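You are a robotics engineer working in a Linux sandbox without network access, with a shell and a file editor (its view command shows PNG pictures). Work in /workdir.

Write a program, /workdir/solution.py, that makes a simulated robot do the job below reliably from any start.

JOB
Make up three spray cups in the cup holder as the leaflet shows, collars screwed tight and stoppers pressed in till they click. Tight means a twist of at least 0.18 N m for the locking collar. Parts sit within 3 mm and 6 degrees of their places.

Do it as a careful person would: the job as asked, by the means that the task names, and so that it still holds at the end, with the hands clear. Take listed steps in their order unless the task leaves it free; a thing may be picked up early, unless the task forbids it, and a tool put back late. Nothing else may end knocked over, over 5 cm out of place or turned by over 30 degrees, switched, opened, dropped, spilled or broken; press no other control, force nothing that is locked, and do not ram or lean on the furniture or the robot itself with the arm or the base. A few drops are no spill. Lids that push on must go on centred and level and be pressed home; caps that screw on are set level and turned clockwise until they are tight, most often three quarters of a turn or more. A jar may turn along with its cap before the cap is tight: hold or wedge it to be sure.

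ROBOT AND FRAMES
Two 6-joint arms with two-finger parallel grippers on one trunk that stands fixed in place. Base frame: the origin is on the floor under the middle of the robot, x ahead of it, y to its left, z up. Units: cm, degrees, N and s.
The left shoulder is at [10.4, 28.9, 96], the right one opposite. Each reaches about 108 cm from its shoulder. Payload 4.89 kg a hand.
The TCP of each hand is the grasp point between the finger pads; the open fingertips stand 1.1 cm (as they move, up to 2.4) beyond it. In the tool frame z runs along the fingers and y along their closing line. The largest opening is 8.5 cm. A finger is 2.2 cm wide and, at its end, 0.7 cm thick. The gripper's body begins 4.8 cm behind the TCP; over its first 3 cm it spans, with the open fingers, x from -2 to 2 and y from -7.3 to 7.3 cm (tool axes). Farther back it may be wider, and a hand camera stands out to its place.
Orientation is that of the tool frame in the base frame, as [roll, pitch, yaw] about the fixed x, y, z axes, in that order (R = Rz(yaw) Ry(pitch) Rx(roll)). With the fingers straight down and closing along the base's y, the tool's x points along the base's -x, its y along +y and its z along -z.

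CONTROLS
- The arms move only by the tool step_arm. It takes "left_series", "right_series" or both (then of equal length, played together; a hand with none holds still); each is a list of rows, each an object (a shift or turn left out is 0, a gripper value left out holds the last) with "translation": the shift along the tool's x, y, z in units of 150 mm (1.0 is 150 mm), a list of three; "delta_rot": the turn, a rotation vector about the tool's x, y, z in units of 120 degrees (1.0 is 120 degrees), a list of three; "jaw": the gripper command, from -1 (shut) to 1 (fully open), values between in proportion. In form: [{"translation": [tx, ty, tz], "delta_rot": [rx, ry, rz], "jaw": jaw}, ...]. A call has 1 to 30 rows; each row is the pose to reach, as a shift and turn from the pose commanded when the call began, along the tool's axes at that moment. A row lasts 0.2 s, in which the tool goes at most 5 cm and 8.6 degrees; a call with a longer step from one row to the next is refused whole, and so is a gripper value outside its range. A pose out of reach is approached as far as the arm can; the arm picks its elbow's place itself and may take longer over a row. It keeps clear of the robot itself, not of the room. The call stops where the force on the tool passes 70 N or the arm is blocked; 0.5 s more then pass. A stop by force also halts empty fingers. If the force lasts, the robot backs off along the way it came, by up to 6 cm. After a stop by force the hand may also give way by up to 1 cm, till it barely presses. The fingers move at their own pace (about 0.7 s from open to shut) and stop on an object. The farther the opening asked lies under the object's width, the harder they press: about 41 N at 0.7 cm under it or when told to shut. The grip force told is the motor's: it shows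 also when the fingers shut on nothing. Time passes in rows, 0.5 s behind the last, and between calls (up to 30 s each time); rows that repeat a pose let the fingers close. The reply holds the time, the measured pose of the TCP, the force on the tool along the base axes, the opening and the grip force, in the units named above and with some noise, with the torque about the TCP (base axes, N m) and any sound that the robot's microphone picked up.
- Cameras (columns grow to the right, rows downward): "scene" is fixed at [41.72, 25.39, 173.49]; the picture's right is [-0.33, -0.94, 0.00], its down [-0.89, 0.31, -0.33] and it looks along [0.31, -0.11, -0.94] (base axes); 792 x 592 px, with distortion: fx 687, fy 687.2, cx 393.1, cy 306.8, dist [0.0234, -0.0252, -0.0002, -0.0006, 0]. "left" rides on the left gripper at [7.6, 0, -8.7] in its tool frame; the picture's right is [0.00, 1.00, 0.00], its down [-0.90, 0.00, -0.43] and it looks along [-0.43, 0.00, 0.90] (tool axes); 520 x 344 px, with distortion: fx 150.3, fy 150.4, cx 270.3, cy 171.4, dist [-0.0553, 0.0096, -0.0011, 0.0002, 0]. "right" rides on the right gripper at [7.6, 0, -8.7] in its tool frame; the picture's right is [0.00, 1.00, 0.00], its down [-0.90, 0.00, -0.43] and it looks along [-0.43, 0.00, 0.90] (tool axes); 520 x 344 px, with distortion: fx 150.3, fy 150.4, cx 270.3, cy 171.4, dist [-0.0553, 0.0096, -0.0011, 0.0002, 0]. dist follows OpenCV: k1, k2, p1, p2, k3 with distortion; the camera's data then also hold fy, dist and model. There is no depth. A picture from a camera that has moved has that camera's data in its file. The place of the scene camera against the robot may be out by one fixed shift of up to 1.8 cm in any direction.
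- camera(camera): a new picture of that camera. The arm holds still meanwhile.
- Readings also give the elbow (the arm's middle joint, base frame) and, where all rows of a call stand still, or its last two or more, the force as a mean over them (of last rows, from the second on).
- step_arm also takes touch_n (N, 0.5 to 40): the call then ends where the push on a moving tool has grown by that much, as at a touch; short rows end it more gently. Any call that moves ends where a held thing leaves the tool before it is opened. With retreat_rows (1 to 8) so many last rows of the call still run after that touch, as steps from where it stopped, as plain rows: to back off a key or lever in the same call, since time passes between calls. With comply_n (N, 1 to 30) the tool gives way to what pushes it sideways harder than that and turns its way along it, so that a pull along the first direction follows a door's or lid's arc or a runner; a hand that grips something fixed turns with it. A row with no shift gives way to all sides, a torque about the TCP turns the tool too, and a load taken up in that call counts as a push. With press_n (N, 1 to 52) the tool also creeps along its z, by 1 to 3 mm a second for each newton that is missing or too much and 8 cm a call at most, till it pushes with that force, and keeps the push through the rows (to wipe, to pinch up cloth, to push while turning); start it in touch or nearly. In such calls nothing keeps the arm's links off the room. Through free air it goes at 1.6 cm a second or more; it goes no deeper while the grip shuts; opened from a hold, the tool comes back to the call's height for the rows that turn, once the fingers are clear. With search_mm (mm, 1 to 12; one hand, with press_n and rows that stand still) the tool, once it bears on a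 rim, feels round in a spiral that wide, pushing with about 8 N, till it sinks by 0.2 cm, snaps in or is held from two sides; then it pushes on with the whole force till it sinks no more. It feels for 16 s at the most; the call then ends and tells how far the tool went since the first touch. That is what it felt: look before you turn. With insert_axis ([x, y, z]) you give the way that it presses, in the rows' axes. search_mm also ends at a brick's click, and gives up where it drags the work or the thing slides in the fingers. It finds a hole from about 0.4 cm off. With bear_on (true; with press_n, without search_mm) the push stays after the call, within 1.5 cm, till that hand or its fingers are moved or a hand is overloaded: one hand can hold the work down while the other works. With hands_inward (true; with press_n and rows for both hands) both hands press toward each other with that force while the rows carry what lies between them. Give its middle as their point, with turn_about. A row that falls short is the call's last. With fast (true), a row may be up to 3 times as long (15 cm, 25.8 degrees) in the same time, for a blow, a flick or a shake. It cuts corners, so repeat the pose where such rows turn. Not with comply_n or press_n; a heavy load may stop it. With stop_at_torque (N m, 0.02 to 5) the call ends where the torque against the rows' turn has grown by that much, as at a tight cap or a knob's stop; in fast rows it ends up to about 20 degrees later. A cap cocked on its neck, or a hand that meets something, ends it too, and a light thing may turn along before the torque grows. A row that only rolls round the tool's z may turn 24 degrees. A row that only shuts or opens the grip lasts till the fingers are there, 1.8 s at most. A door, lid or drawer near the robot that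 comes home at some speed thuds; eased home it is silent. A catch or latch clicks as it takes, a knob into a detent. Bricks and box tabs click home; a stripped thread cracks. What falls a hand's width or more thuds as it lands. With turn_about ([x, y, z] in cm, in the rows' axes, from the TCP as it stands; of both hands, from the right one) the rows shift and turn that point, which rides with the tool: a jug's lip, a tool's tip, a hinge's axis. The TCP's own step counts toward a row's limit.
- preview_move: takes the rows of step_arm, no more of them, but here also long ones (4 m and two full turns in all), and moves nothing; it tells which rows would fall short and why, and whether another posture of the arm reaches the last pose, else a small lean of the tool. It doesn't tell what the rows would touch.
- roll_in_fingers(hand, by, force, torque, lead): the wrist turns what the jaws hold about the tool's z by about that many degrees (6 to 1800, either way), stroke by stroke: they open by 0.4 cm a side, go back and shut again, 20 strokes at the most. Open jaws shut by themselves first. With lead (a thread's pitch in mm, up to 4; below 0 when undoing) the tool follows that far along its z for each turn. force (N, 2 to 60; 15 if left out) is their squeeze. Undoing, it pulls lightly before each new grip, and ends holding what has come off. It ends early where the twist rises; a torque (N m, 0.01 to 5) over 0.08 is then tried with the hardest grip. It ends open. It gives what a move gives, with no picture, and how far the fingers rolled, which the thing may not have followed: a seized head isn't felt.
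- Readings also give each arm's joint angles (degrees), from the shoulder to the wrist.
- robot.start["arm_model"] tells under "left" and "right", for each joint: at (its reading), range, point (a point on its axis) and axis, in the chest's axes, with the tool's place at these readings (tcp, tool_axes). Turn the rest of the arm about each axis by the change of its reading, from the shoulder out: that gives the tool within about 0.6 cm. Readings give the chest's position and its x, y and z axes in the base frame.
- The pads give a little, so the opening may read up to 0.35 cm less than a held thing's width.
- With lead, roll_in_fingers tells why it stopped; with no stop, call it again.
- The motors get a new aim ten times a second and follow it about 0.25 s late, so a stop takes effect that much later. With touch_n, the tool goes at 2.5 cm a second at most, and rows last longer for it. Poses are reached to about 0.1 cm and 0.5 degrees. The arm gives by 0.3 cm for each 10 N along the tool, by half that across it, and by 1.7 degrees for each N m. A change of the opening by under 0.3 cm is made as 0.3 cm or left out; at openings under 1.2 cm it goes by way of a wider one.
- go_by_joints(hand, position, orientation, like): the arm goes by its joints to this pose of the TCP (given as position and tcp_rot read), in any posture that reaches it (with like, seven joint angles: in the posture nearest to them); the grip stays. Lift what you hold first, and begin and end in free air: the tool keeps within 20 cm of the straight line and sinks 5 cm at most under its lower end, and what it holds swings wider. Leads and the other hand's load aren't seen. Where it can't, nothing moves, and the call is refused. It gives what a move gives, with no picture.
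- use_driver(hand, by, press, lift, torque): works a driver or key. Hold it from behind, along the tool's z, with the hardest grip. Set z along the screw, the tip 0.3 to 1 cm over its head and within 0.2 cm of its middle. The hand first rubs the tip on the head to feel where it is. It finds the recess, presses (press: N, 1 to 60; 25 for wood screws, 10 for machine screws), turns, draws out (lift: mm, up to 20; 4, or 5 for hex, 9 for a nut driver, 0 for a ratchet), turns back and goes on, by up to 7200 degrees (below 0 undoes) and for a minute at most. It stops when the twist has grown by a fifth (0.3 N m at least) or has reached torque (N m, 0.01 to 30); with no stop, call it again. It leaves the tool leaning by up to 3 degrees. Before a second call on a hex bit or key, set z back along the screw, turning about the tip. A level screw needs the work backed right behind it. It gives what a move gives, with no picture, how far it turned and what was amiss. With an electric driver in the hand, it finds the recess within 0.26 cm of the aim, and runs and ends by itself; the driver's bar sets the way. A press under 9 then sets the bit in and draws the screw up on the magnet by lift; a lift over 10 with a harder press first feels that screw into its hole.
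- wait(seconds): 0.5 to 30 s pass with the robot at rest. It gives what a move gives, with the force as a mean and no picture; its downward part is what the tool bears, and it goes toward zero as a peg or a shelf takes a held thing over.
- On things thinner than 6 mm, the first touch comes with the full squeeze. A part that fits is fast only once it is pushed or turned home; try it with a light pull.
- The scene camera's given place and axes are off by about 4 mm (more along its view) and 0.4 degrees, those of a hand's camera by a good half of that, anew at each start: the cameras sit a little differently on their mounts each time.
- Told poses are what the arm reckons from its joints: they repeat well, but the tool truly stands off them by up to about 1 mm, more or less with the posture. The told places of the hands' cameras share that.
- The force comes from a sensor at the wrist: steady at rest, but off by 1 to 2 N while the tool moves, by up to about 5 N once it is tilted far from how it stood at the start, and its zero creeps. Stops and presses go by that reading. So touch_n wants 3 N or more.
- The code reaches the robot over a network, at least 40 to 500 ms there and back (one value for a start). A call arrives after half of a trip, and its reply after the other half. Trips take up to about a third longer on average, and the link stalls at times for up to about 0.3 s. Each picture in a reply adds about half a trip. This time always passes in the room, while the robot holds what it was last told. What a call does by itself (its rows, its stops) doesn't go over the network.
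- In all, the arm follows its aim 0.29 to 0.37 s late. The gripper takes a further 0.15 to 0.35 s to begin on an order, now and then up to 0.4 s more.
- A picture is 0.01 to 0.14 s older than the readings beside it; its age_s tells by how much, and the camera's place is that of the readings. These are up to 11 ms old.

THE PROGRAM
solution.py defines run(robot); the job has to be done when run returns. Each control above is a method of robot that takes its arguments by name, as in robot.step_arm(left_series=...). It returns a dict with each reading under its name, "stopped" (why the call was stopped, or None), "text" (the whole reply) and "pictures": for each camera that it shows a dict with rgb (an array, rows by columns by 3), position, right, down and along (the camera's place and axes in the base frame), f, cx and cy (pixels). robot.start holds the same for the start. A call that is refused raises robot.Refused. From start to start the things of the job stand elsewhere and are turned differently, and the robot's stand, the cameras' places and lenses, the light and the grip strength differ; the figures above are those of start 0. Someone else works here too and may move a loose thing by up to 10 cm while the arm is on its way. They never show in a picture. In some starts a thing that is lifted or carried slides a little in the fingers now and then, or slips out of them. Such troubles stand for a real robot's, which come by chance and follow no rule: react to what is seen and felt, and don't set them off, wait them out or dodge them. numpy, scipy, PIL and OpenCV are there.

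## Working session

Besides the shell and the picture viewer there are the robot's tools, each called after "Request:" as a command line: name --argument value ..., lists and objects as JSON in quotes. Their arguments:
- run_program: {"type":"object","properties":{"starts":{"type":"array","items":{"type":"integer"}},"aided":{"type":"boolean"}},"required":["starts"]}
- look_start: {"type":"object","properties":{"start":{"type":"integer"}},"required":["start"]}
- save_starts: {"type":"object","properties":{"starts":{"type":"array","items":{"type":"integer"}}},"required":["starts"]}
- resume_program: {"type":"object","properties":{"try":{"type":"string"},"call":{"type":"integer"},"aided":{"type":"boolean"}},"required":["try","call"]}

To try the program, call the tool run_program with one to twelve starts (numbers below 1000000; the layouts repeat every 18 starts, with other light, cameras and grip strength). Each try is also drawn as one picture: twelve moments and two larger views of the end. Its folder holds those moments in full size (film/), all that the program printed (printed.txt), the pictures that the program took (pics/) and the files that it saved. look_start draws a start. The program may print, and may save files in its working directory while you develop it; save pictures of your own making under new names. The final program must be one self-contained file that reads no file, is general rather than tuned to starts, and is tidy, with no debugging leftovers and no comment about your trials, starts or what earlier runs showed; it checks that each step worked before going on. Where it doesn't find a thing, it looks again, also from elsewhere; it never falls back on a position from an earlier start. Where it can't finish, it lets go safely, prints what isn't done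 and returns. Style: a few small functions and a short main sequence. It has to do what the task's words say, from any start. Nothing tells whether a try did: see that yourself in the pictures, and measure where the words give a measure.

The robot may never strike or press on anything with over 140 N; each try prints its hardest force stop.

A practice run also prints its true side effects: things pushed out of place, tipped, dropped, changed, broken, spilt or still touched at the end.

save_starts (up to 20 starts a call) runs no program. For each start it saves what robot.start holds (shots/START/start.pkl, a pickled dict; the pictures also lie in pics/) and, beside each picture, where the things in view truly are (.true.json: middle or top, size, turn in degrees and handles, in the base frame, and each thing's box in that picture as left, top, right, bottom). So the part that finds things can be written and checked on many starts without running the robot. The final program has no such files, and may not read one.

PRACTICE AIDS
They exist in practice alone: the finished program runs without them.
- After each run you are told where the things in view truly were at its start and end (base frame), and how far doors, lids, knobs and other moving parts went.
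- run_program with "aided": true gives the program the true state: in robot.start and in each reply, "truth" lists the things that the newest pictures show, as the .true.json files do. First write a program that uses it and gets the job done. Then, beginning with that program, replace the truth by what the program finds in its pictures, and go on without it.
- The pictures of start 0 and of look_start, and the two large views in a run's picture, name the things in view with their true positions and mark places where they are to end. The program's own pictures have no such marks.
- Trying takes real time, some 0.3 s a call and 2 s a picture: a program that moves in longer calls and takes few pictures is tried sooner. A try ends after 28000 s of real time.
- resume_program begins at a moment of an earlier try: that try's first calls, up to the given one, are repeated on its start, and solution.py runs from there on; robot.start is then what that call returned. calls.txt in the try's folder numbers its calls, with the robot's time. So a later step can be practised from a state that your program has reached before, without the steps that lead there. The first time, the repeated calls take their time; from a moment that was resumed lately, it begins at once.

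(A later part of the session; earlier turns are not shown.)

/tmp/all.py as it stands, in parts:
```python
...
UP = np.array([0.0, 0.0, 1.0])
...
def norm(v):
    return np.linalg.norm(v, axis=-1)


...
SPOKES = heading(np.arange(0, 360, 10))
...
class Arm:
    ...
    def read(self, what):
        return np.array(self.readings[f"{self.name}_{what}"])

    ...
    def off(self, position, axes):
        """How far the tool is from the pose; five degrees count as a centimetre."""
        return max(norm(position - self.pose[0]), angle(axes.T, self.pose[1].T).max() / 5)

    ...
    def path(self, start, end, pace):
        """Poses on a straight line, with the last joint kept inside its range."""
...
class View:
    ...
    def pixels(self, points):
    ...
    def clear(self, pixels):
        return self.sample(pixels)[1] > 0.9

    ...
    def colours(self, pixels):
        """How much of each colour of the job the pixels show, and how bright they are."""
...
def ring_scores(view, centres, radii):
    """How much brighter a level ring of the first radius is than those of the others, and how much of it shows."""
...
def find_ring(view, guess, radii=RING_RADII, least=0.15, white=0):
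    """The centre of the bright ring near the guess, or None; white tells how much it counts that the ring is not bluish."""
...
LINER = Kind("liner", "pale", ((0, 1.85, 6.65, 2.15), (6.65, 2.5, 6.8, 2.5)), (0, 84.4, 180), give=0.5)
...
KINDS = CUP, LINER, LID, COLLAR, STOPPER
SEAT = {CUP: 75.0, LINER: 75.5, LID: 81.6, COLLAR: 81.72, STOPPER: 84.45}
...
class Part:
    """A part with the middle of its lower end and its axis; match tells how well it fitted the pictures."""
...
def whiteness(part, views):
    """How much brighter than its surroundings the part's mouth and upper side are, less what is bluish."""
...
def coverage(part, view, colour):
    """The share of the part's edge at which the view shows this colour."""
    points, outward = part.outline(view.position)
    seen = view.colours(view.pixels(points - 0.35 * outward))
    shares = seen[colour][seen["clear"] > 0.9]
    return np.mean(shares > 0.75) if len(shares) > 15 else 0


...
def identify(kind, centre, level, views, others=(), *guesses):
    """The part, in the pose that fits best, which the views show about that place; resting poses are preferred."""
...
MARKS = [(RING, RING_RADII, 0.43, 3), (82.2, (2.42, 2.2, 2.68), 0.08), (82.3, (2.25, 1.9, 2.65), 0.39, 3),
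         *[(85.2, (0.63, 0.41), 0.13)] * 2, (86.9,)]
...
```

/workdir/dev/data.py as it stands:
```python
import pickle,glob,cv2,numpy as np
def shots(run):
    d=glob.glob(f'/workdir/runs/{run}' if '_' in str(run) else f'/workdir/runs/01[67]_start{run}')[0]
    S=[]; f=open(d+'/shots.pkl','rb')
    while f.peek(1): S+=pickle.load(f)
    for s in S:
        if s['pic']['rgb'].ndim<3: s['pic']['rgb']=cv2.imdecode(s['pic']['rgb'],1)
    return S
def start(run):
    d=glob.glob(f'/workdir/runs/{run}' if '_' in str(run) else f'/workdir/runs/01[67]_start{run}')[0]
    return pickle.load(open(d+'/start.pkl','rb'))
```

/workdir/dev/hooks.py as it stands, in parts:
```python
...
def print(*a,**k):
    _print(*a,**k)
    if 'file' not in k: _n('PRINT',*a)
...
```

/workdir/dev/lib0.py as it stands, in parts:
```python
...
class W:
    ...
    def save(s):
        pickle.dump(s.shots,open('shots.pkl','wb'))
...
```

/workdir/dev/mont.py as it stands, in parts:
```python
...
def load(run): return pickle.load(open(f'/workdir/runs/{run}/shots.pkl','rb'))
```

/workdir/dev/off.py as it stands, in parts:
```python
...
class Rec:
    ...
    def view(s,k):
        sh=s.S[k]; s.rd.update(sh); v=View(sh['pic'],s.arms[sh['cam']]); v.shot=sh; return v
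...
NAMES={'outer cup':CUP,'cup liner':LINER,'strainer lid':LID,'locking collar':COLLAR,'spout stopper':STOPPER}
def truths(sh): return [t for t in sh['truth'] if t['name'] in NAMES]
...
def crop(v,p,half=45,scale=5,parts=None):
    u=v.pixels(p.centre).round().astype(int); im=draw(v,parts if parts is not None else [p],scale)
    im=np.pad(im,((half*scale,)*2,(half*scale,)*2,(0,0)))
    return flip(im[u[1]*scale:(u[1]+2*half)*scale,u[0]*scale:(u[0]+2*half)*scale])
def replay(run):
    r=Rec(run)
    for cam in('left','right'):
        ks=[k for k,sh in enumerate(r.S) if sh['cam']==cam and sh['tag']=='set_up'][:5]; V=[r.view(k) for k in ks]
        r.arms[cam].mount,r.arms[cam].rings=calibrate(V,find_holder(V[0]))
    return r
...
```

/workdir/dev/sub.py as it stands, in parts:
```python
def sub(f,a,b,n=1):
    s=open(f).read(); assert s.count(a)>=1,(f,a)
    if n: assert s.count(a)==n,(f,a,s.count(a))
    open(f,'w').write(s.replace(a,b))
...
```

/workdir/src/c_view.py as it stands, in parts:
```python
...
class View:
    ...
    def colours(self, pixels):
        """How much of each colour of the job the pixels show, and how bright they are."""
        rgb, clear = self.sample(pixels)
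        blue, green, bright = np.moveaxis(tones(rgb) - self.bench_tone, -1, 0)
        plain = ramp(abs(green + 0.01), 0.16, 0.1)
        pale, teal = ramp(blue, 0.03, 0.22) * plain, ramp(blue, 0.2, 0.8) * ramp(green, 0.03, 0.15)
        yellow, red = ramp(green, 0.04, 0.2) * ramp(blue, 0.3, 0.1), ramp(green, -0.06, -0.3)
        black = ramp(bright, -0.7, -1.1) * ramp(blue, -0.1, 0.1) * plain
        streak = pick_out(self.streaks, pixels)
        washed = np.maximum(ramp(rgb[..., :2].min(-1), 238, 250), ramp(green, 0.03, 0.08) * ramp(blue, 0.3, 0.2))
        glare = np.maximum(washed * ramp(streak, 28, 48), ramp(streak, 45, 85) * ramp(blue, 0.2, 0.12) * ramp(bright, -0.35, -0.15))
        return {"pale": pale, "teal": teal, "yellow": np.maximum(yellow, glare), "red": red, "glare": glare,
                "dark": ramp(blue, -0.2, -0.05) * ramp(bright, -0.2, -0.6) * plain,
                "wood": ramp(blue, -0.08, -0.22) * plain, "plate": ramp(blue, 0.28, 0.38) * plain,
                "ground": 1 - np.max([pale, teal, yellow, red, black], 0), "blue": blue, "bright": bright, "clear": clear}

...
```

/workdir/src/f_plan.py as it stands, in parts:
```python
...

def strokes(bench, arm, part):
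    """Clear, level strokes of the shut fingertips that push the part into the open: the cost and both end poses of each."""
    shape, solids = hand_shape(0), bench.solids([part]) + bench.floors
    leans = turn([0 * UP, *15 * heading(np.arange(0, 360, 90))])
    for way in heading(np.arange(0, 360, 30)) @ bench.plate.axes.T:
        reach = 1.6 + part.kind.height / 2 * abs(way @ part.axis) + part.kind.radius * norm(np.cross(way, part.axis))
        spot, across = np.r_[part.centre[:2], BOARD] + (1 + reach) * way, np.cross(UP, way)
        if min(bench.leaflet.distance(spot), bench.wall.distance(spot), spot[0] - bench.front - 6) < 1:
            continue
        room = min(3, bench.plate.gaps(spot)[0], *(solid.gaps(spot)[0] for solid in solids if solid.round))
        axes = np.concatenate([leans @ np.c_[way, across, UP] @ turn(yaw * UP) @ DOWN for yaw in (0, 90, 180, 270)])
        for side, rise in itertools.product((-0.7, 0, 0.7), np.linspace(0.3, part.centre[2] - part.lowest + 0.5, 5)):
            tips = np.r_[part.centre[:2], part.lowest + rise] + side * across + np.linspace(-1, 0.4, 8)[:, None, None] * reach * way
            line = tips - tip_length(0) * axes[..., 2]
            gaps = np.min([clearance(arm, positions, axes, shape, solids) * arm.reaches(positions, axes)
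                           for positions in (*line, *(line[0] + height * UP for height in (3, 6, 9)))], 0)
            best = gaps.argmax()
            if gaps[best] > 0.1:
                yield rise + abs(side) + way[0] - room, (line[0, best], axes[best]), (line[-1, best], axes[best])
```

```bash
cd /workdir; cat src/g_job.py
```

```text
# ---------------------------------------------------------------- the job

# The ring that shows from above on a stack of 0 to 5 parts: its height, then the arguments of find_ring.
MARKS = [(RING, RING_RADII, 0.43, 3), (82.2, (2.42, 2.2, 2.68), 0.08), (82.3, (2.25, 1.9, 2.65), 0.39, 3),
         *[(85.2, (0.63, 0.41), 0.13)] * 2, (86.9,)]
ABOVE = Grip(0, -7.6, 3.5, 6, 180), Grip(20, -3.7, 3.5, 6, 180, 0.3)
SWEEPS = ((-6, 19), (-6, 38), (5, 38), (5, 19)), ((-14, 30), (-1, 41), (1, 28), (2, 6), (-12, 4))
NUDGES = np.array([0 * UP, *0.16 * heading([0, 180, 60, 240, 120, 300]), *0.3 * heading(np.arange(12) * 210),
                   *0.45 * heading([0, 180])])
TIGHT = 0.3


class Job:
    """The steps of the job, done with both arms."""

    def __init__(self, robot):
        readings = dict(robot.start)
        self.arms = [Arm(robot, name, readings) for name in ("left", "right")]
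        self.bench, self.setbacks, self.tried, self.dice = None, 0, Counter(), np.random.default_rng(0)

    def other(self, arm):
        return self.arms[arm is self.arms[0]]

    def go(self, arm, position, axes, opening=None):
        """Takes the hand to the pose through free air."""
        bends = route(self.bench, arm, (position, axes), max(opening or 0, arm.opening)) if self.bench else ()
        for pose in *bends, (position, axes):
            if arm.off(*pose) > 0.25 or (opening is not None and abs(opening - arm.opening) > 0.3):
                sinks = pose[0][2] < min(arm.pose[0][2] - 1, 90)
                stopped = arm.move(*pose, opening, **({"touch_n": 15} if sinks else {}))
                if stopped or (arm.load and not arm.holds):
                    raise Trouble(stopped or "the part slipped out")
        if arm.off(position, axes) > 0.6:
            raise Trouble(f"the {arm.name} arm fell short")

    def park(self, arm):
        """Takes the hand out of the other's way."""
        self.go(arm, arm.rings[1] * [1, 1, 0] + [-10, 38 * arm.side, 98], DOWN)

    def sweep(self, arm, offsets):
        """Views of the arm's side of the bench."""
        views = []
        for x, y in offsets:
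            self.go(arm, *arm.drawn_in(arm.rings[1] * [1, 1, 0] + [x, y * arm.side, 96], DOWN), 8.5)
            views.append(arm.look())
        self.park(arm)
        return views

    def calibrate(self, arm):
        """Finds the holder and calibrates the arm's camera on its rings; returns the first view."""
        for x, y in (75, 18), (62, 8), (82, 5):
            self.go(arm, *arm.drawn_in(np.array([x, y * arm.side, 106]), DOWN))
            views = [arm.look()]
            rings = find_holder(views[0])
            if rings is not None:
                break
        else:
            raise Trouble("the holder is not in sight")
        place = rings[1] * [1, 1, 0] + [-5, 3 * arm.side, 89]
        self.go(arm, place + 12 * UP, DOWN)
        self.go(arm, place, DOWN)
        for roll in -135, -45, 45, 135:
            arm.roll_to(roll)
            views.append(arm.look())
        arm.roll_to(0)
        arm.mount, arm.rings = calibrate(views, rings)
        self.go(arm, place + 7 * UP, DOWN)
        return views[0]

    def set_up(self):
        for arm in self.arms:
            self.go(arm, np.array([65, 30 * arm.side, 106]), DOWN, 8.5)
        views = []
        for arm in self.arms:
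            views += [self.calibrate(arm), *self.sweep(arm, SWEEPS[0])]
        self.bench = Bench(np.mean([arm.rings for arm in self.arms], 0), views)
        self.bench.find_parts(views)

    def survey(self):
        """Finds the loose parts anew; where one is missing, looks from more places."""
        views = []
        for offsets in SWEEPS:
            for arm in self.arms:
                self.park(self.other(arm))
                views += self.sweep(arm, offsets)
            self.bench.find_parts(views, thorough=offsets is SWEEPS[-1])
            if self.bench.complete:
                return

    def review(self, kind):
        """Takes note of parts, up to this kind, that have fallen into their places."""
        for index, stack in enumerate(self.bench.stacks):
            if len(stack) <= KINDS.index(kind):
                arm = self.nearest(self.bench.rings[index])
                stack.append(self.bench.seat(index))
                try:
                    self.sight(arm, index)
                except Trouble:
                    stack.pop()

    def look_down(self, arm, point):
        """A view of the point from straight above, if the hand can get there."""
        options = ways(self.bench, [arm], Part(CUP, point, UP), ABOVE)
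        if options:
            self.go(arm, *min(options.values(), key=lambda way: way[0])[1], 7)
            return arm.look()

    def sight(self, arm, index):
        """The middle of the top of the stack, as the arm's camera sees it."""
        stack = self.bench.stacks[index]
        height, *mark = MARKS[len(stack)]
        expected = np.r_[arm.rings[index, :2], height]
        view = self.look_down(arm, expected)
        centre = view and (find_ring(view, expected, *mark) if mark else expected)
        if centre is None or norm(centre - expected) > 0.32 + 0.06 * len(stack) or any(
                coverage(top, view, top.kind.colour) < 0.7 for top in stack[-1:]):
            raise Misplaced("the top of the stack is not as it should be")
        if stack:
            top = fit(stack[-1], [view], FIXED, (3, 3, 3))
            centre += top.match ** 2 * (top.foot - centre)
        return centre[:2]

    def approach(self, move):
        """Brings the open hand near the part and looks again; tells whether the part lies as it was thought to."""
        bench, arm, part = self.bench, move.arm, move.part
        position, axes = move.start
        slanted = part.tilt > 20 or angle(axes[:, 2], -UP) > 20
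        above = slanted and self.look_down(arm, part.centre + (part.centre[2] - part.lowest) * UP)
        reach = (16, 0.1, 0.1, 0)[min(self.setbacks, 3)]
        watched = [other for other in bench.loose if norm(other.centre - part.centre) < reach]
        if not (above and gone(watched, above)):
            self.go(arm, position - BACK * axes[:, 2], axes, min(move.grip.width + 2.5, 8.5))
        views = [view for view in (above, arm.look()) if view]
        if gone(watched, views[0]):
            raise Trouble("a part is no longer where it was")
        others = [other for other in bench.parts if other is not part]
        seen = identify(part.kind, part.centre, bench.support(part.centre, part.kind), [*views, *part.views][:4], others, part)
        same = norm(seen.centre - part.centre) < 0.6 and angle(seen.axis, part.axis) < 15
        part.foot, part.axis, part.views = seen.foot, seen.axis, seen.views
        return same

    def pick(self, move):
        arm, part, grip = move.arm, move.part, move.grip
        self.tried[grip.lean, grip.height] += 1
        positions, axes = grip.poses(part)
        nearest = np.einsum("nij,ij->n", axes, move.start[1]).argmax()
        position, axes = positions[nearest], axes[nearest]
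        arm.move(position - (BACK - 1) * axes[:, 2], axes, grip.width + SLACK)
        if arm.move(position, axes, pace=0.4, touch_n=6):
            raise Trouble(f"the hand met something at the {part.kind.name}")
        arm.grip(grip.width - 0.8)
        if not arm.holds or abs(arm.opening + part.kind.give - grip.width) > (0.5 if part.kind is STOPPER else 0.3):
            raise Trouble(f"the {part.kind.name} is not in the fingers as it should be")
        self.bench.loose.remove(part)
        arm.load, arm.errand = part.within(*arm.pose), move
        arm.shift(2 * UP, pace=1)

    def lower(self, arm, goal, axes):
        """Lowers the load until it touches; tells how far above the goal it then is."""
        arm.move(*arm.over(goal, -0.25, axes), pace=0.15, touch_n=4)
        if not arm.holds:
            raise Trouble("the part slipped out")
        return arm.load.moved(*arm.pose).foot[2] - goal.foot[2]

    def release(self, arm):
        arm.grip(arm.errand.grip.width + SLACK)
        arm.load = None
        arm.shift(UP - BACK * arm.pose[1][:, 2], pace=2)

    def lay_down(self, arm, goal, axes):
        """Sets the load down on the bench, to be taken up again; it may have swung round in the fingers."""
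        self.go(arm, *arm.over(goal, 5.5, axes))
        self.lower(arm, goal, axes)
        self.release(arm)
        self.bench.loose.append(identify(goal.kind, goal.centre, self.bench.level(goal.centre), [arm.look()], (), goal))

    def insert(self, arm, goal, rise, axes):
        """Lowers the load into its seat from so high; where it bears on a rim, tries again a little to the side."""
        self.go(arm, *arm.over(goal, rise, axes))
        for nudge in NUDGES @ frame(unit(np.cross(axes[:, 1], UP)))[:, ::-1].T:
            aim = replace(goal, foot=goal.foot + nudge)
            arm.move(*arm.over(aim, rise, axes), pace=0.5)
            short = self.lower(arm, aim, axes)
            if short < (0.6 if goal.kind is COLLAR else 0.45):
                return self.release(arm)
            rise = short + 0.7
            arm.shift(0.7 * UP, pace=0.3)
        raise Trouble(f"the {goal.kind.name} does not go in")

    def price(self, move):
        """The move's cost; after a setback, grips that were tried cost more and chance has a say."""
        return move.cost + self.setbacks * (self.dice.random() + 2 * self.tried[move.grip.lean, move.grip.height])

    def bring(self, index):
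        """Moves a loose part onto the stack, or nearer to that end."""
        bench, seat = self.bench, self.bench.seat(index)
        move = min(plan(bench, self.arms, seat), key=self.price, default=None)
        if not move:
            for part in [part for part in bench.loose if part.kind is seat.kind]:
                self.shove(part)
            raise Trouble(f"no way to bring a {seat.kind.name} to the holder")
        arm = move.arm
        self.park(self.other(arm))
        if move.goal is seat:
            seat.foot[:2] = self.sight(arm, index)
        if not self.approach(move):
            return
        self.pick(move)
        if move.goal is not seat:
            return self.lay_down(arm, move.goal, move.end[1])
        drop = 1.25 + 1.1 * np.sin(np.radians(move.grip.lean)) if seat.kind is LINER else 0
        goal = replace(seat, foot=seat.foot + drop * UP)
        self.insert(arm, goal, bench.top(index) + 1.3 - goal.foot[2], move.end[1])
        bench.stacks[index].append(seat)
        if seat.kind in (CUP, LINER, LID):
            self.sight(arm, index)

    def shove(self, part):
        """Pushes a part that can't be gripped into the open."""
        arm = self.nearest(part.centre)
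        options = list(strokes(self.bench, arm, part))
        if options:
            _, start, end = min(options, key=lambda option: option[0] + 1.5 * self.setbacks * self.dice.random())
            self.go(arm, *start, 0)
            arm.move(*end, pace=0.5, touch_n=9)
            arm.shift(0.4 * unit(start[0] - end[0]))

    def recover(self, kind):
        """Looks at everything anew. A missing cup or liner may lie on the holder, where it hardly shows: that is raked."""
        self.let_go()
        self.review(kind)
        self.survey()
        if kind.colour == "pale" and count(self.bench.parts, kind) < 3:
            for point in np.linspace(*self.bench.rings[::2], 5):
                self.shove(Part(UNSEEN, point + 0.2 * UP, UP))
            self.review(kind)
            self.survey()

    def install(self, kind, index):
        """Builds the stack up to a part of this kind; after a setback it looks again and goes on from what it finds."""
        self.setbacks, self.tried, stack = 0, Counter(), self.bench.stacks[index]
        finish = {COLLAR: self.screw, STOPPER: self.press}.get(kind, lambda index: None)
        while self.setbacks < 8:
            try:
                if self.setbacks:
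                    self.recover(kind)
                for _ in range(6):
                    if len(stack) <= KINDS.index(kind):
                        self.bring(index)
                    if len(stack) > KINDS.index(kind):
                        return finish(index)
            except Trouble as trouble:
                print(f"{kind.name} {index + 1}: {trouble}")
                screwed_on = kind is STOPPER and stack[-1].kind is COLLAR
                if isinstance(trouble, Misplaced) and stack and not screwed_on:
                    stack.pop()
            self.setbacks += 1
        raise Trouble(f"{kind.name} {index + 1} could not be put in place")

    def let_go(self):
        """Puts back what a hand still carries, opens the hands and backs them off."""
        for arm in self.arms:
            if arm.load and arm.holds:
                with contextlib.suppress(Trouble):
                    self.lay_down(arm, arm.errand.part, arm.errand.start[1])
            arm.load = None
            if arm.opening < 7:
                arm.grip(arm.opening + 1.2)
            if arm.pose[0][2] < 88:
                arm.shift(-4 * arm.pose[1][:, 2], touch_n=15)

    def nearest(self, point):
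        """The arm that comes straight down on the point with most ease; the other is sent out of its way."""
        arm = min(self.arms, key=lambda arm: arm.stretch(point + 10 * UP, -UP))
        self.park(self.other(arm))
        return arm

    def turn_collar(self, arm, place, roll, work):
        """Grips the collar with the last joint at that angle, does the work, lets go and gives the work's result."""
        arm.roll_to(roll)
        if arm.move(place, arm.axes_at(place, -UP, roll), pace=0.5, touch_n=8):
            raise Misplaced("the hand met something at the collar")
        arm.grip(0)
        if not 5.5 < arm.opening < 6.1:
            raise Misplaced("the collar is not on its cup")
        result = work()
        arm.grip(7)
        arm.move(place + 2.6 * UP, arm.axes_at(place, -UP, arm.roll(*arm.pose)))
        return result

    def tighten(self, arm, degrees):
        """Turns until the collar resists, then a little further; tells whether the twist was enough."""
        rest = arm.read("moment")[2]
        if arm.spin(degrees, 2, stop_at_torque=0.25):
            for _ in range(4):
                arm.spin(2.5, 1)
                if abs(arm.read("moment")[2] - rest) > TIGHT:
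                    return True
        return False

    def screw(self, index):
        """Runs the collar down with one hand, then tightens it while the other holds the cup."""
        arm = self.nearest(self.bench.rings[index])
        helper = self.other(arm)
        place = np.r_[self.sight(arm, index), 84.05]
        self.go(arm, place + 2.6 * UP, arm.axes_at(place, -UP, 0), 7)
        for degrees in 325, 160:
            self.turn_collar(arm, place, -165, lambda: arm.spin(degrees, 14, press_n=13, stop_at_torque=0.3))
        bearing = -10 * helper.side
        far = arm.roll(place, turn((bearing + 180) * UP) @ DOWN)
        first, last = max(((max(far + k - 35, -168), min(far + k + 35, 168)) for k in (-360, 0, 360)), key=np.diff)
        arm.roll_to(first)
        axes = turn(bearing * UP) @ turn([0, -58, 0]) @ DOWN
        hold = place + helper.rings[index] - arm.rings[index] - 5.35 * UP + 0.3 * heading(bearing) - 2.2 * axes[:, 2]
        self.go(helper, hold - 12 * axes[:, 2], axes, 6.2)
        if helper.move(hold - 5.5 * axes[:, 2], axes) or helper.move(hold, axes, pace=0.5, touch_n=8):
            raise Trouble("the hand met something at the cup")
        helper.grip(0)
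        tight = any(self.turn_collar(arm, place, first, lambda: self.tighten(arm, min(last - first - 10, 58))) for _ in range(16))
        helper.grip(6.2)
        helper.shift(-12 * axes[:, 2], pace=2)
        self.park(helper)
        if not tight:
            raise Trouble("the collar does not get tight")

    def clicked(self):
        """Whether a click has been heard for each stopper that is in a spout."""
        return sum(arm.snaps for arm in self.arms) >= sum(len(stack) == len(KINDS) for stack in self.bench.stacks)

    def press(self, index):
        """Presses the stopper with the shut fingertips until it clicks."""
        arm = self.nearest(self.bench.rings[index])
        place = np.r_[self.bench.stacks[index][-1].foot[:2], 89.35]
        self.go(arm, place + 1.5 * UP, arm.axes_at(place, -UP, 0), 0)
        touched = arm.shift(-2.1 * UP, pace=0.2, touch_n=4)
        for force in 25, 34, 44:
            if touched and not self.clicked():
                arm.step([{}] * 8, press_n=force)
        arm.shift(5 * UP)
        if not self.clicked():
            raise Misplaced("the stopper did not click")


def run(robot):
    job = Job(robot)
    steps = [(kind, index) for kind in KINDS for index in ((0, 1, 2) if kind in (CUP, LINER) else (2, 1, 0))]
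    try:
        job.set_up()
        while steps:
            job.install(*steps[0])
            steps.pop(0)
    except (Trouble, robot.Refused, IndexError, ValueError) as trouble:
        print(f"Stopped: {trouble}. Not done:", ", ".join(f"{kind.name} {index + 1}" for kind, index in steps))
    with contextlib.suppress(Trouble, robot.Refused):
        job.let_go()
        for arm in job.arms if job.bench else ():
            job.park(arm)
```

```bash
cd /workdir; cat dev/off.py | head -120; cat dev/marks2.py; ls runs/041_start1019 | head; sed -n 128,146p runs/041_start1019/calls.txt | cut -c1-250
```

```text
# offline access to the program's code and to saved shots
import sys,glob,types,time,os; SRC=os.environ.get('SRC','src'); sys.path.insert(0,'/workdir/dev')
from data import *; from mont import mont
exec(compile(''.join(open(f).read() for f in sorted(glob.glob(f'/workdir/{SRC}/*.py'))),'/tmp/all.py','exec')); open('/tmp/all.py','w').write(''.join(open(f).read() for f in sorted(glob.glob(f'/workdir/{SRC}/*.py'))))
np.set_printoptions(precision=2,suppress=True,linewidth=200)
class Rec:
    def __init__(s,n):
        s.S=shots(n); s.st=start(n); s.rd=dict(s.st); rb=types.SimpleNamespace(start=s.st)
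        if 'arm_model' not in s.st: s.st['arm_model']={'left':{'point':[[6,42,0]]},'right':{'point':[[6,-42,0]]}}
        s.arms={k:Arm(rb,k,s.rd) for k in('left','right')}
    def view(s,k):
        sh=s.S[k]; s.rd.update(sh); v=View(sh['pic'],s.arms[sh['cam']]); v.shot=sh; return v
    def views(s,cam,tag): return [s.view(k) for k,sh in enumerate(s.S) if sh['cam']==cam and sh['tag'].startswith(tag)]
def flip(im): return np.ascontiguousarray(im[::-1,::-1])
def classes(v):
    C=v.colours(lattice(np.arange(344.),np.arange(520.))[...,::-1]); im=np.zeros((344,520,3))
    for k,c in dict(pale=(255,255,255),teal=(0,200,200),yellow=(255,255,0),red=(255,0,0),wood=(120,70,20),dark=(-100,-100,0)).items(): im+=C[k][...,None]*c
    return (np.clip(im,0,255)*(0.3+0.7*C['clear'][...,None])).astype(np.uint8)
NAMES={'outer cup':CUP,'cup liner':LINER,'strainer lid':LID,'locking collar':COLLAR,'spout stopper':STOPPER}
def truths(sh): return [t for t in sh['truth'] if t['name'] in NAMES]
def calibrated(n):
    r=Rec(n); hx,hy=r.S[-1]['holder']; r.rings=np.array([[hx,hy+d,RING] for d in(-8.8,0,8.8)])
    for cam in('left','right'): r.arms[cam].mount,r.arms[cam].rings=calibrate(r.views(cam,'first')+r.views(cam,'calib'),r.rings)
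    return r
def draw(v,parts,scale=2,col=(255,0,255)):
    im=cv2.resize(v.lens['rgb'],None,fx=scale,fy=scale,interpolation=cv2.INTER_CUBIC)
    for p in parts:
        for u in v.pixels(p.outline(v.position)[0]): cv2.circle(im,tuple(((u+.5)*scale-.5).round().astype(int).tolist()),0 if scale<3 else 1,col,-1)
    return im
def crop(v,p,half=45,scale=5,parts=None):
    u=v.pixels(p.centre).round().astype(int); im=draw(v,parts if parts is not None else [p],scale)
    im=np.pad(im,((half*scale,)*2,(half*scale,)*2,(0,0)))
    return flip(im[u[1]*scale:(u[1]+2*half)*scale,u[0]*scale:(u[0]+2*half)*scale])
def replay(run):
    r=Rec(run)
    for cam in('left','right'):
        ks=[k for k,sh in enumerate(r.S) if sh['cam']==cam and sh['tag']=='set_up'][:5]; V=[r.view(k) for k in ks]
        r.arms[cam].mount,r.arms[cam].rings=calibrate(V,find_holder(V[0]))
    return r
def pose_of(sh): return np.array(sh[sh['cam']+'_position']),Rotation.from_euler('xyz',sh[sh['cam']+'_tcp_rot'],degrees=True).as_matrix()
def state(run,call):
    """the bench as the last survey before that call saw it"""
    r=replay(run); A=[r.view(k) for k in range(18) if k not in (1,2,3,4,10,11,12,13)]
    b=Bench(np.mean([a.rings for a in r.arms.values()],0),A)
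    ks=[k for k,sh in enumerate(r.S) if sh['n']<=call and sh['tag']=='survey']; last=[ks[-1]]
    for k in ks[-2::-1]:
        sh=r.S[last[0]]
        if sh['cam']=='left' and norm(np.subtract(sh['left_position'],b.middle)[:2]-[-6,19])<1: break
        last.insert(0,k)
    V=[r.view(k) for k in last]; T=list({(t['name'],*np.round(t['centre'])):t for v in V for t in truths(v.shot)}.values())
    done=open(f'/workdir/runs/{run}/log.txt').read().split(f'\n{r.S[last[0]]["n"]} camera')[0]
    for i,ring in enumerate(b.rings):
        for kind in KINDS:
            z={CUP:78.6,LINER:78.9,LID:83.4,COLLAR:82.2,STOPPER:85.6}[kind]
            t=[t for t in T if NAMES[t['name']] is kind and norm(np.subtract(t['centre'],[*ring[:2],z])*[1,1,4])<.35]
            if t or any(NAMES[t['name']] in KINDS[KINDS.index(kind)+1:] and norm(np.subtract(t['centre'],ring)[:2])<.3 and t['tilt']<3 and kind.colour=='pale' for t in T): b.stacks[i].append(b.seat(i))
            else: break
    return r,b,V,T
def report(b,T):
    for p in b.loose:
        t=min(T,key=lambda t:norm(p.centre-t['centre'])); e=norm(p.centre-t['centre'])
        bad=e>.35 or NAMES[t["name"]] is not p.kind or abs(p.tilt-t['tilt'])>8
        if bad or p.match<.45: print('   ','FALSE' if e>2 else 'BAD' if bad else 'low',p.kind.name,(p.centre-b.middle*[1,1,0]).round(1),round(p.tilt),round(p.match,2),*(['|',t['name'],(p.centre-t['centre']).round(1),t['tilt']] if e<2 else []))
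    for t in T:
        if not any(norm(p.centre-t['centre'])<1.5 and p.kind is NAMES[t['name']] for p in b.parts): print('    MISSED',t['name'],(t['centre']-b.middle*[1,1,0]).round(1),t['tilt'])
exec(open('/workdir/dev/off.py').read())
R=[]
for d in sorted(glob.glob('runs/0[2-9][0-9]_start*')):
    if not os.path.exists(d+'/shots.pkl'): continue
    run=d.split('/')[1]
    try: r=replay(run)
    except Exception as e: continue
    if 'truth' not in r.S[0]: continue
    for k,sh in enumerate(r.S):
        if sh['tag']!='sight': continue
        v=r.view(k); arm=r.arms[sh['cam']]; i=norm(arm.rings[:,:2]-v.position[:2]).argmin(); ring=arm.rings[i]
        T={NAMES[t['name']]:t for t in truths(sh) if norm(np.subtract(t['centre'],ring)[:2])<.45 and t['tilt']<5}
        near=[t for t in truths(sh) if norm(np.subtract(t['centre'],ring)[:2])<4]
        n=KINDS.index(max(T,key=KINDS.index))+1 if T else 0
        if len(near)>len(T): n=-1-n
        row=dict(run=run,call=sh['n'],cam=sh['cam'],n=n,h=v.position[2])
        for m in range(4):
            h,radii,_=MARKS[m]; e=np.r_[ring[:2],h]; c=find_ring(v,e,radii,-1)
            if c is None: continue
            C=v.colours(v.pixels(c+radii[0]*SPOKES)); P=v.colours(v.pixels(c+3.4*SPOKES))
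            rgb=v.sample(v.pixels(c+radii[0]*SPOKES))[0]
            row[m]=(float(ring_scores(v,c[None],radii)[0][0]),norm(c-e),np.median(C['bright']),np.median(C['bright'])-np.percentile(P['bright'],25),np.median(C['blue']),np.median(rgb[:,1]))
        R.append(row)
pickle.dump(R,open('/tmp/marks2.pkl','wb'))
calls.txt
film
film.png
log.txt
pics
printed.txt
shots.pkl
solution.py
start.pkl
128 253.8 s step_arm
129 255.4 s step_arm
130 257.9 s step_arm
131 259.1 s step_arm
132 260.2 s step_arm
133 260.3 s camera
134 268.1 s step_arm
135 272.2 s step_arm
136 274.2 s step_arm
137 275.6 s step_arm
138 277.0 s step_arm
139 281.1 s step_arm
140 281.2 s camera
141 283.3 s step_arm
142 285.6 s step_arm
143 289.7 s step_arm
144 304.7 s step_arm
145 304.8 s camera
146 306.9 s step_arm
```

```bash
cd /workdir; cat dev/hooks.py; cat dev/mk.sh
```

```text
# ---- dev hooks
np.set_printoptions(precision=2,suppress=True,linewidth=200)
_NAMES={CUP:'outer cup',LINER:'cup liner',LID:'strainer lid',COLLAR:'locking collar',STOPPER:'spout stopper'}
def _t(p):
    c=[t for t in PROXY.truth or [] if t['name']==_NAMES[p.kind]]
    if not c: return '-'
    t=min(c,key=lambda t:norm(p.centre-t['centre'])); return f"err {p.centre-t['centre']} tilt {p.tilt:.0f}/{t['tilt']}"
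def _hook(cls,name,before=None,after=None):
    f=getattr(cls,name) if cls else globals()[name]
    def g(*a,**k):
        old=PROXY.tag; PROXY.tag=name
        if before: before(*a,**k)
        try: r=f(*a,**k)
        finally: PROXY.tag=old
        if after: after(r,*a,**k)
        return r
    setattr(cls,name,g) if cls else globals().__setitem__(name,g)
def _n(*a): PROXY.note(f"t{PROXY.last['clock']:.0f} c{PROXY.n}",*a)
def _pose(arm,p): return f"tilt {angle(p[1][:,2],-UP):.0f} roll {arm.roll(*p):.0f}"
def _plan(j,m): _n('PLAN',m.part.kind.name,m.part.centre,f'{m.part.tilt:.0f}',m.arm.name,'lean',m.grip.lean,'h',m.grip.height,'tw',m.grip.twist,f'cost {m.cost:.1f}','|',_pose(m.arm,m.start),'->',m.goal.centre,_pose(m.arm,m.end),'' if norm(j.bench.rings[:,:2]-m.goal.foot[:2]).min()<1 else 'STAGE')
_hook(Bench,'find_parts',after=lambda r,b,v,**k:_n('FOUND',' '.join(f"{k.name}:{sum(p.kind is k for p in b.loose)}" for k in KINDS),'sock',len(b.sockets),'minmatch',round(min([p.match for p in b.loose],default=0),2)))
def _ring(c,view,guess,radii=RING_RADII,*a):
    PROXY.score=None if c is None else round(float(ring_scores(view,c[None],radii)[0][0]),2)
_hook(None,'find_ring',after=_ring)
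_hook(Job,'sight',after=lambda c,j,arm,i:_n('sight',arm.name,i,len(j.bench.stacks[i]),c-arm.rings[i,:2],PROXY.score,_t(replace(j.bench.stacks[i][-1],foot=np.r_[c[:2],j.bench.stacks[i][-1].foot[2]])) if j.bench.stacks[i] else arm.rings[i]))
_hook(Job,'approach',before=_plan,after=lambda r,j,m:_n('approach',r,f'{m.part.match:.2f}',_t(m.part)))
_hook(Job,'pick',after=lambda r,j,m:_n('picked',round(m.arm.opening+m.part.kind.give-m.grip.width,2),m.arm.read('finger_force')))
def _pre(j,a,*k):
    if PROXY.truth is not None: PROXY.camera(camera=a.name); _n('load',_t(a.load.moved(*a.pose)))
_hook(Job,'lower',before=_pre,after=lambda r,j,a,g,*k:_n('lowered short',np.round(r,2),'F',a.read('contact_force'),'BLOCKED' if r>.45 else ''))
_hook(Job,'tighten',after=lambda r,j,a,d:_n('tighten',r,a.read('moment')[2]))
_hook(Job,'screw',after=lambda r,j,i:_n('screwed'))
_hook(Job,'press',after=lambda r,j,i:_n('pressed'))
_hook(Job,'survey',before=lambda j:PROXY.seen.clear(),after=lambda r,j:_near(r,j)); _hook(Job,'set_up'); _hook(Job,'lay_down')
_print=print
def print(*a,**k):
    _print(*a,**k)
    if 'file' not in k: _n('PRINT',*a)
def _near(r,j):
    m=j.bench.middle*[1,1,0]
    for t in PROXY.seen.values():
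        if t['name'] in _NAMES.values():
            known=[p for p in j.bench.parts if _NAMES.get(p.kind)==t['name'] and norm(p.centre-t['centre'])<.7]
            at=np.subtract(t['centre'],m)
            if not known: _n('UNSEEN',t['name'],at,t['tilt'])
            elif known[0] in j.bench.loose and abs(at[0])<7 and abs(at[1])<15: _n('STRAY',t['name'],at,_t2(known[0],t),f'{known[0].match:.2f}')
    for p in j.bench.loose:
        if PROXY.seen and not any(_NAMES[p.kind]==t['name'] and norm(p.centre-t['centre'])<.7 for t in PROXY.seen.values()): _n('GHOST',p.kind.name,p.centre-m,f'{p.tilt:.0f} {p.match:.2f}')
def _t2(p,t): return f"err {p.centre-t['centre']} tilt {p.tilt:.0f}/{t['tilt']}"
_hook(Job,'review',before=lambda j,k:setattr(PROXY,'was',[len(s) for s in j.bench.stacks]),after=lambda r,j,k:PROXY.was!=[len(s) for s in j.bench.stacks] and _n('ADOPTED',PROXY.was,[len(s) for s in j.bench.stacks]))
_hook(Job,'shove',before=lambda j,p:_n('SHOVE',p.kind.name[:7],p.centre-j.bench.middle*[1,1,0]))
cd /workdir; if [ -n "$1" ]; then (cat src/*.py dev/hooks.py; sed "s/_STRESS_/$1/" dev/stress.py; cat dev/wrap.py) > solution.py; else cat src/*.py dev/hooks.py dev/wrap.py > solution.py; fi
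python -c "import ast;ast.parse(open('solution.py').read())"; cat src/*.py | wc -l
```

```bash
cd /workdir; cat > /tmp/q1.py <<'E'
exec(open('/workdir/dev/off.py').read())
ims=[]
for run,calls in (('041_start1019',(120,140,145,194,241)),):
    r=replay(run)
    for k,sh in enumerate(r.S):
        if sh['n'] not in calls: continue
        v=r.view(k); arm=r.arms[sh['cam']]; i=norm(arm.rings[:,:2]-v.position[:2]).argmin(); ring=arm.rings[i]
        n=1 if sh['n']==120 else 2
        h,radii,*rest=MARKS[n]; e=np.r_[ring[:2],h]; c=find_ring(v,e,radii,-1)
        top=Part(KINDS[n-1],np.r_[ring[:2],SEAT[KINDS[n-1]]],UP)
        print(sh['n'],sh['cam'],i,c-e if c is not None else None, ring_scores(v,c[None],radii), np.median(v.colours(v.pixels(c+radii[0]*SPOKES))['blue']), 'cov',coverage(top,v,'pale'))
        print([ (t['name'],np.subtract(t['centre'],ring).round(2),t['tilt']) for t in truths(sh) if norm(np.subtract(t['centre'],ring)[:2])<3])
        ims.append(crop(v,top,45,4))
from PIL import Image
Image.fromarray(np.hstack(ims)).save('/tmp/q1.png')
E
python /tmp/q1.py
```

```text
120 left 0 [ 0.05 -0.09  0.  ] (array([0.17], dtype=float32), array([1.], dtype=float32)) 0.4848721 cov 1.0
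[('outer cup', array([ 0.11, -0.21,  1.35]), 0)]
140 left 0 [ 0.04 -0.1   0.  ] (array([0.64], dtype=float32), array([1.], dtype=float32)) 0.4859209 cov 1.0
[('cup liner', array([ 0.11, -0.21,  1.65]), 0), ('outer cup', array([ 0.11, -0.21,  1.35]), 0)]
145 right 0 [ 0.05 -0.14  0.  ] (array([0.7], dtype=float32), array([1.], dtype=float32)) 0.30953813 cov 1.0
[('cup liner', array([-0.01, -0.07,  1.65]), 0), ('outer cup', array([-0.01, -0.07,  1.35]), 0)]
194 left 1 [-0.07 -0.04  0.  ] (array([0.76], dtype=float32), array([1.], dtype=float32)) 0.38486838 cov 1.0
[('outer cup', array([-0.  , -0.21,  1.35]), 0), ('cup liner', array([-0.  , -0.11,  1.65]), 0)]
241 left 2 [-0.11  0.01  0.  ] (array([0.79], dtype=float32), array([1.], dtype=float32)) 0.3361485 cov 1.0
[('outer cup', array([-0.11, -0.11,  1.35]), 0), ('cup liner', array([-0.11, -0.11,  1.65]), 0)]
```

View /tmp/q1.png

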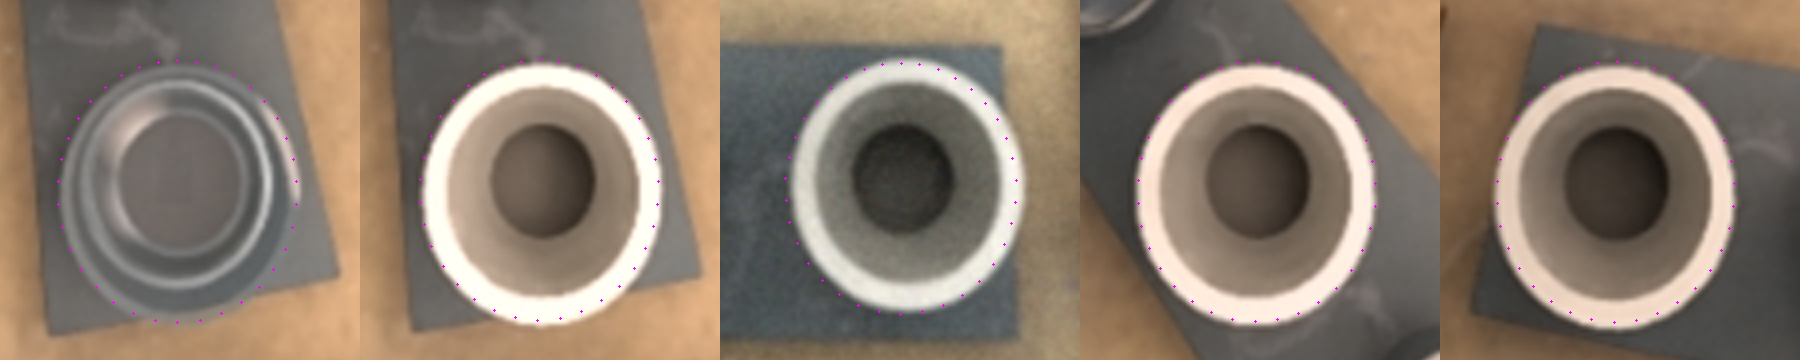

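```bash
cd /workdir; sed -i 's/h,radii,_=MARKS\[m\]/h,radii,*_=MARKS[m]/' dev/marks2.py; time python dev/marks2.py; cat > /tmp/q2.py <<'E'
import pickle,numpy as np
import matplotlib; matplotlib.use('Agg'); import matplotlib.pyplot as plt
R=pickle.load(open('/tmp/marks2.pkl','rb'))
fig,ax=plt.subplots(2,3,figsize=(18,11))
for row,m in enumerate((2,0)):
    for n,c in {0:'k',1:'b',2:'r',3:'c'}.items():
        A=np.array([r[m] for r in R if r['n']==n and m in r])
        if len(A)==0: continue
        ax[row,0].plot(A[:,0],A[:,4],c+'.',label=str(n)); ax[row,0].set_xlabel('score'); ax[row,0].set_ylabel('blue')
        ax[row,1].plot(A[:,0],A[:,5],c+'.'); ax[row,1].set_ylabel('green value')
        ax[row,2].plot(A[:,0],A[:,2],c+'.'); ax[row,2].set_ylabel('bright')
    ax[row,0].legend()
plt.tight_layout(); plt.savefig('/tmp/q2.png',dpi=70)
E
python /tmp/q2.py
```

```text
real	1m59.367s
user	1m56.933s
sys	0m2.215s
Traceback (most recent call last):
  File "/tmp/q2.py", line 2, in <module>
    import matplotlib; matplotlib.use('Agg'); import matplotlib.pyplot as plt
    ^^^^^^^^^^^^^^^^^
ModuleNotFoundError: No module named 'matplotlib'
```

View /tmp/q2.png

```text
The path /tmp/q2.png does not exist. Please provide a valid path.
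```

```bash
cd /workdir; cat > /tmp/q2.py <<'E'
import pickle,numpy as np,cv2
R=pickle.load(open('/tmp/marks2.pkl','rb'))
def panel(m,ix,iy,xr,yr,title):
    im=np.full((450,560,3),255,np.uint8)
    f=lambda x,y:(int(40+(x-xr[0])/(xr[1]-xr[0])*500),int(420-(y-yr[0])/(yr[1]-yr[0])*390))
    for x in np.linspace(*xr,6): cv2.line(im,f(x,yr[0]),f(x,yr[1]),(220,)*3); cv2.putText(im,f'{x:.2g}',(f(x,yr[0])[0]-10,440),0,.4,(0,0,0))
    for y in np.linspace(*yr,6): cv2.line(im,f(xr[0],y),f(xr[1],y),(220,)*3); cv2.putText(im,f'{y:.3g}',(2,f(xr[0],y)[1]),0,.4,(0,0,0))
    for n,c in {0:(0,0,0),1:(255,0,0),2:(0,0,255),3:(200,200,0)}.items():
        for r in R:
            if r['n']==n and m in r: cv2.circle(im,f(r[m][ix],r[m][iy]),2,c,-1)
    cv2.putText(im,title,(50,20),0,.5,(0,0,0)); return im
rows=[np.hstack([panel(m,0,4,(0,1.5),(0,1),f'mark{m} score/blue'),panel(m,0,5,(0,1.5),(50,260),'score/green'),panel(m,0,2,(0,1.5),(-1,1),'score/bright')]) for m in (2,0)]
cv2.imwrite('/tmp/q2.png',np.vstack(rows))
E
python /tmp/q2.py
```

```text
(no output)
```

View /tmp/q2.png

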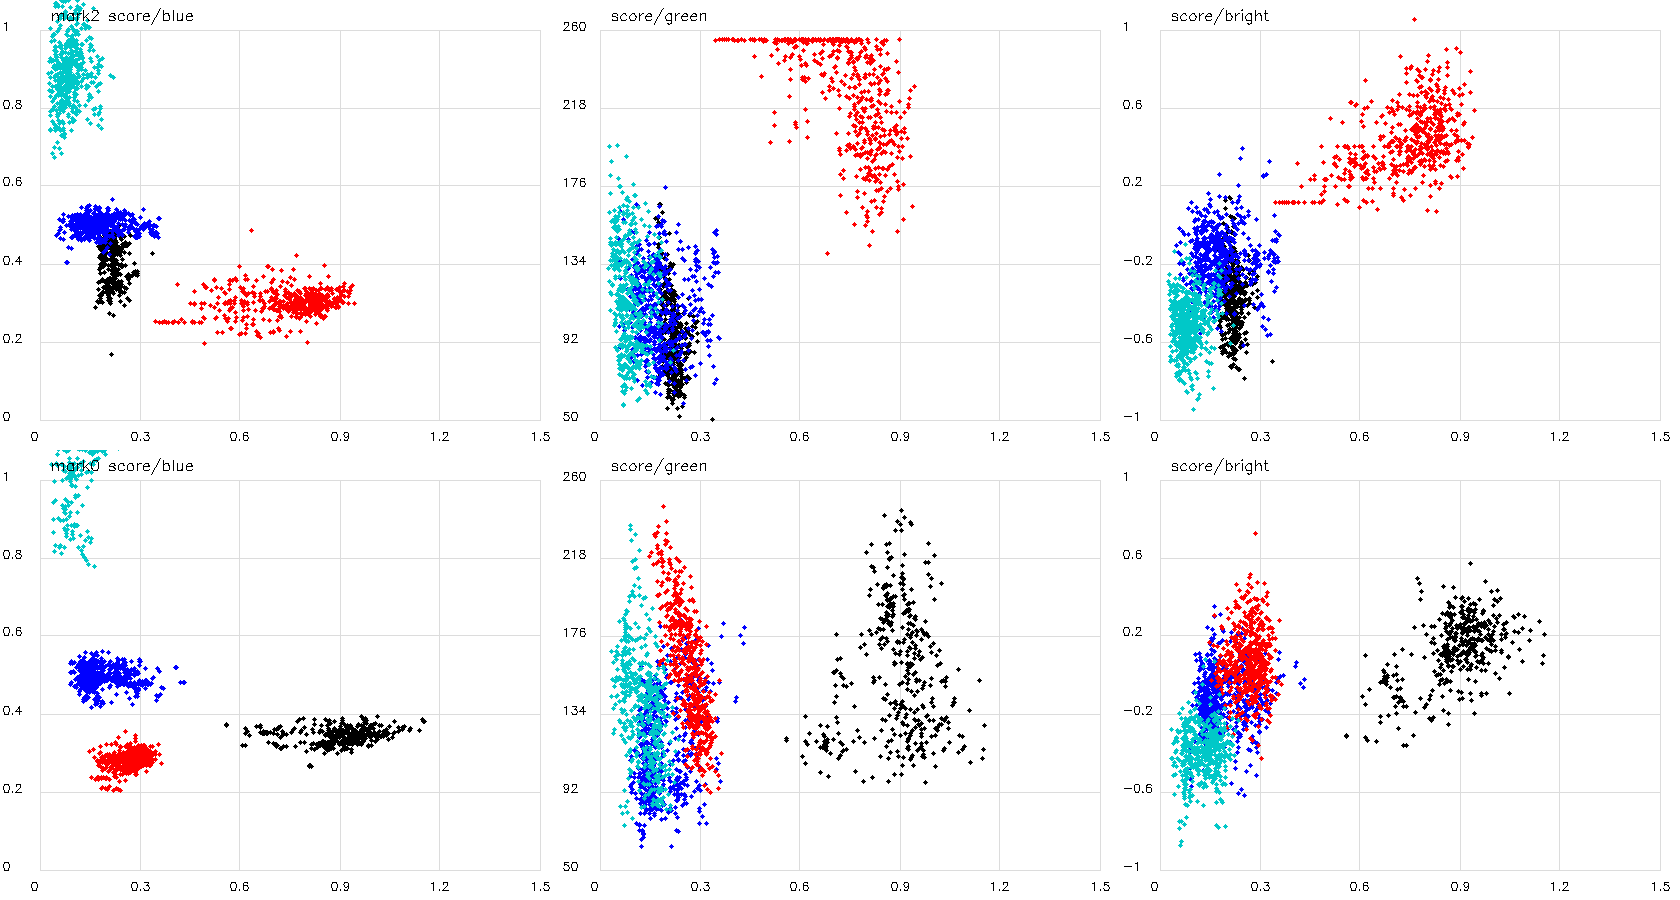

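```bash
cd /workdir; cp -r src src_v7; cat > /tmp/e1.py <<'E'
exec(open('/workdir/dev/sub.py').read())
sub(C,'''"ground": 1 - np.max([pale, teal, yellow, red, black], 0), "blue": blue, "bright": bright, "clear": clear}''',
'''"ground": 1 - np.max([pale, teal, yellow, red, black], 0), "bright": bright, "clear": clear,
                "blue": np.where(rgb[..., 0] > 250, np.minimum(blue, 0.3), blue)}''')
sub(C,'"""How much of each colour of the job the pixels show, and how bright they are."""','"""How much of each colour of the job the pixels show, how bright they are and, unless overexposed, how bluish."""')
sub(P,'''arm")




def strokes''','''arm")


def strokes''')
E
python /tmp/e1.py; tail -c 200 src/f_plan.py | cat -A | tail -5; head -3 src/g_job.py | cat -A | cut -c1-80; nproc
cat > /tmp/q3.py <<'E'
exec(open('/workdir/dev/off.py').read())
from multiprocessing import Pool
def one(run):
    try: r=replay(run)
    except Exception as e: return []
    if 'truth' not in r.S[0]: return []
    A=[r.view(k) for k in range(18) if k not in (1,2,3,4,10,11,12,13)]
    T=list({(t['name'],*np.round(t['centre'])):t for v in A for t in truths(v.shot)}.values())
    out=[]
    for t in T:
        if NAMES[t['name']].colour!='pale': continue
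        c=np.array(t['centre']); near=sorted(A,key=lambda view: norm(view.position - c) + 50 * ~view.clear(view.pixels(c)))[:5]
        lvl=75.2 if (t['tilt']<5 and c[2]>78.3) else 74
        p=identify(LINER,c,lvl,near)
        out.append((run,t['name'],t['tilt'],round(float(whiteness(p,near)),2)))
    return out
runs=[d.split('/')[1] for d in sorted(glob.glob('runs/0[2-9][0-9]_start*')) if os.path.exists(d+'/shots.pkl')]
runs=[r for r in runs if r[:3] in('029','031','041')]
with Pool(os.cpu_count()) as p: R=sum(p.map(one,runs),[])
for name in('outer cup','cup liner'):
    L=sorted([r for r in R if r[1]==name],key=lambda r:r[3]); print(name,len(L),L[-6:] if name=='outer cup' else L[:6])
E
(time SRC=src_v7 python /tmp/q3.py; python /tmp/q3.py) 2>&1 | cut -c1-500
```

```text
in (3, 6, 9)))], 0)$
            best = gaps.argmax()$
            if gaps[best] > 0.1:$
                yield rise + abs(side) + way[0] - room, (line[0, best], axes[best]), (line[-1, best], axes[best])$
# ---------------------------------------------------------------- the job$
$
# The ring that shows from above on a stack of 0 to 5 parts: its height, then th
2
outer cup 78 [('029_start314', 'outer cup', 0, -0.18), ('041_start1022', 'outer cup', 0, -0.18), ('041_start1018', 'outer cup', 0, -0.17), ('041_start1015', 'outer cup', 0, -0.16), ('041_start1015', 'outer cup', 0, -0.16), ('029_start314', 'outer cup', 0, -0.13)]
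cup liner 78 [('041_start1019', 'cup liner', 0, 0.2), ('031_start1009', 'cup liner', 0, 0.25), ('041_start1009', 'cup liner', 0, 0.25), ('041_start1020', 'cup liner', 0, 0.27), ('029_start309', 'cup liner', 0, 0.3), ('029_start309', 'cup liner', 0, 0.31)]

real	0m32.413s
user	0m58.857s
sys	0m0.825s
outer cup 78 [('029_start314', 'outer cup', 0, -0.18), ('041_start1022', 'outer cup', 0, -0.18), ('041_start1018', 'outer cup', 0, -0.17), ('041_start1015', 'outer cup', 0, -0.16), ('041_start1015', 'outer cup', 0, -0.16), ('029_start314', 'outer cup', 0, -0.13)]
cup liner 78 [('041_start1019', 'cup liner', 0, 0.2), ('031_start1009', 'cup liner', 0, 0.25), ('041_start1009', 'cup liner', 0, 0.25), ('041_start1020', 'cup liner', 0, 0.27), ('029_start309', 'cup liner', 0, 0.3), ('029_start309', 'cup liner', 0, 0.31)]
```

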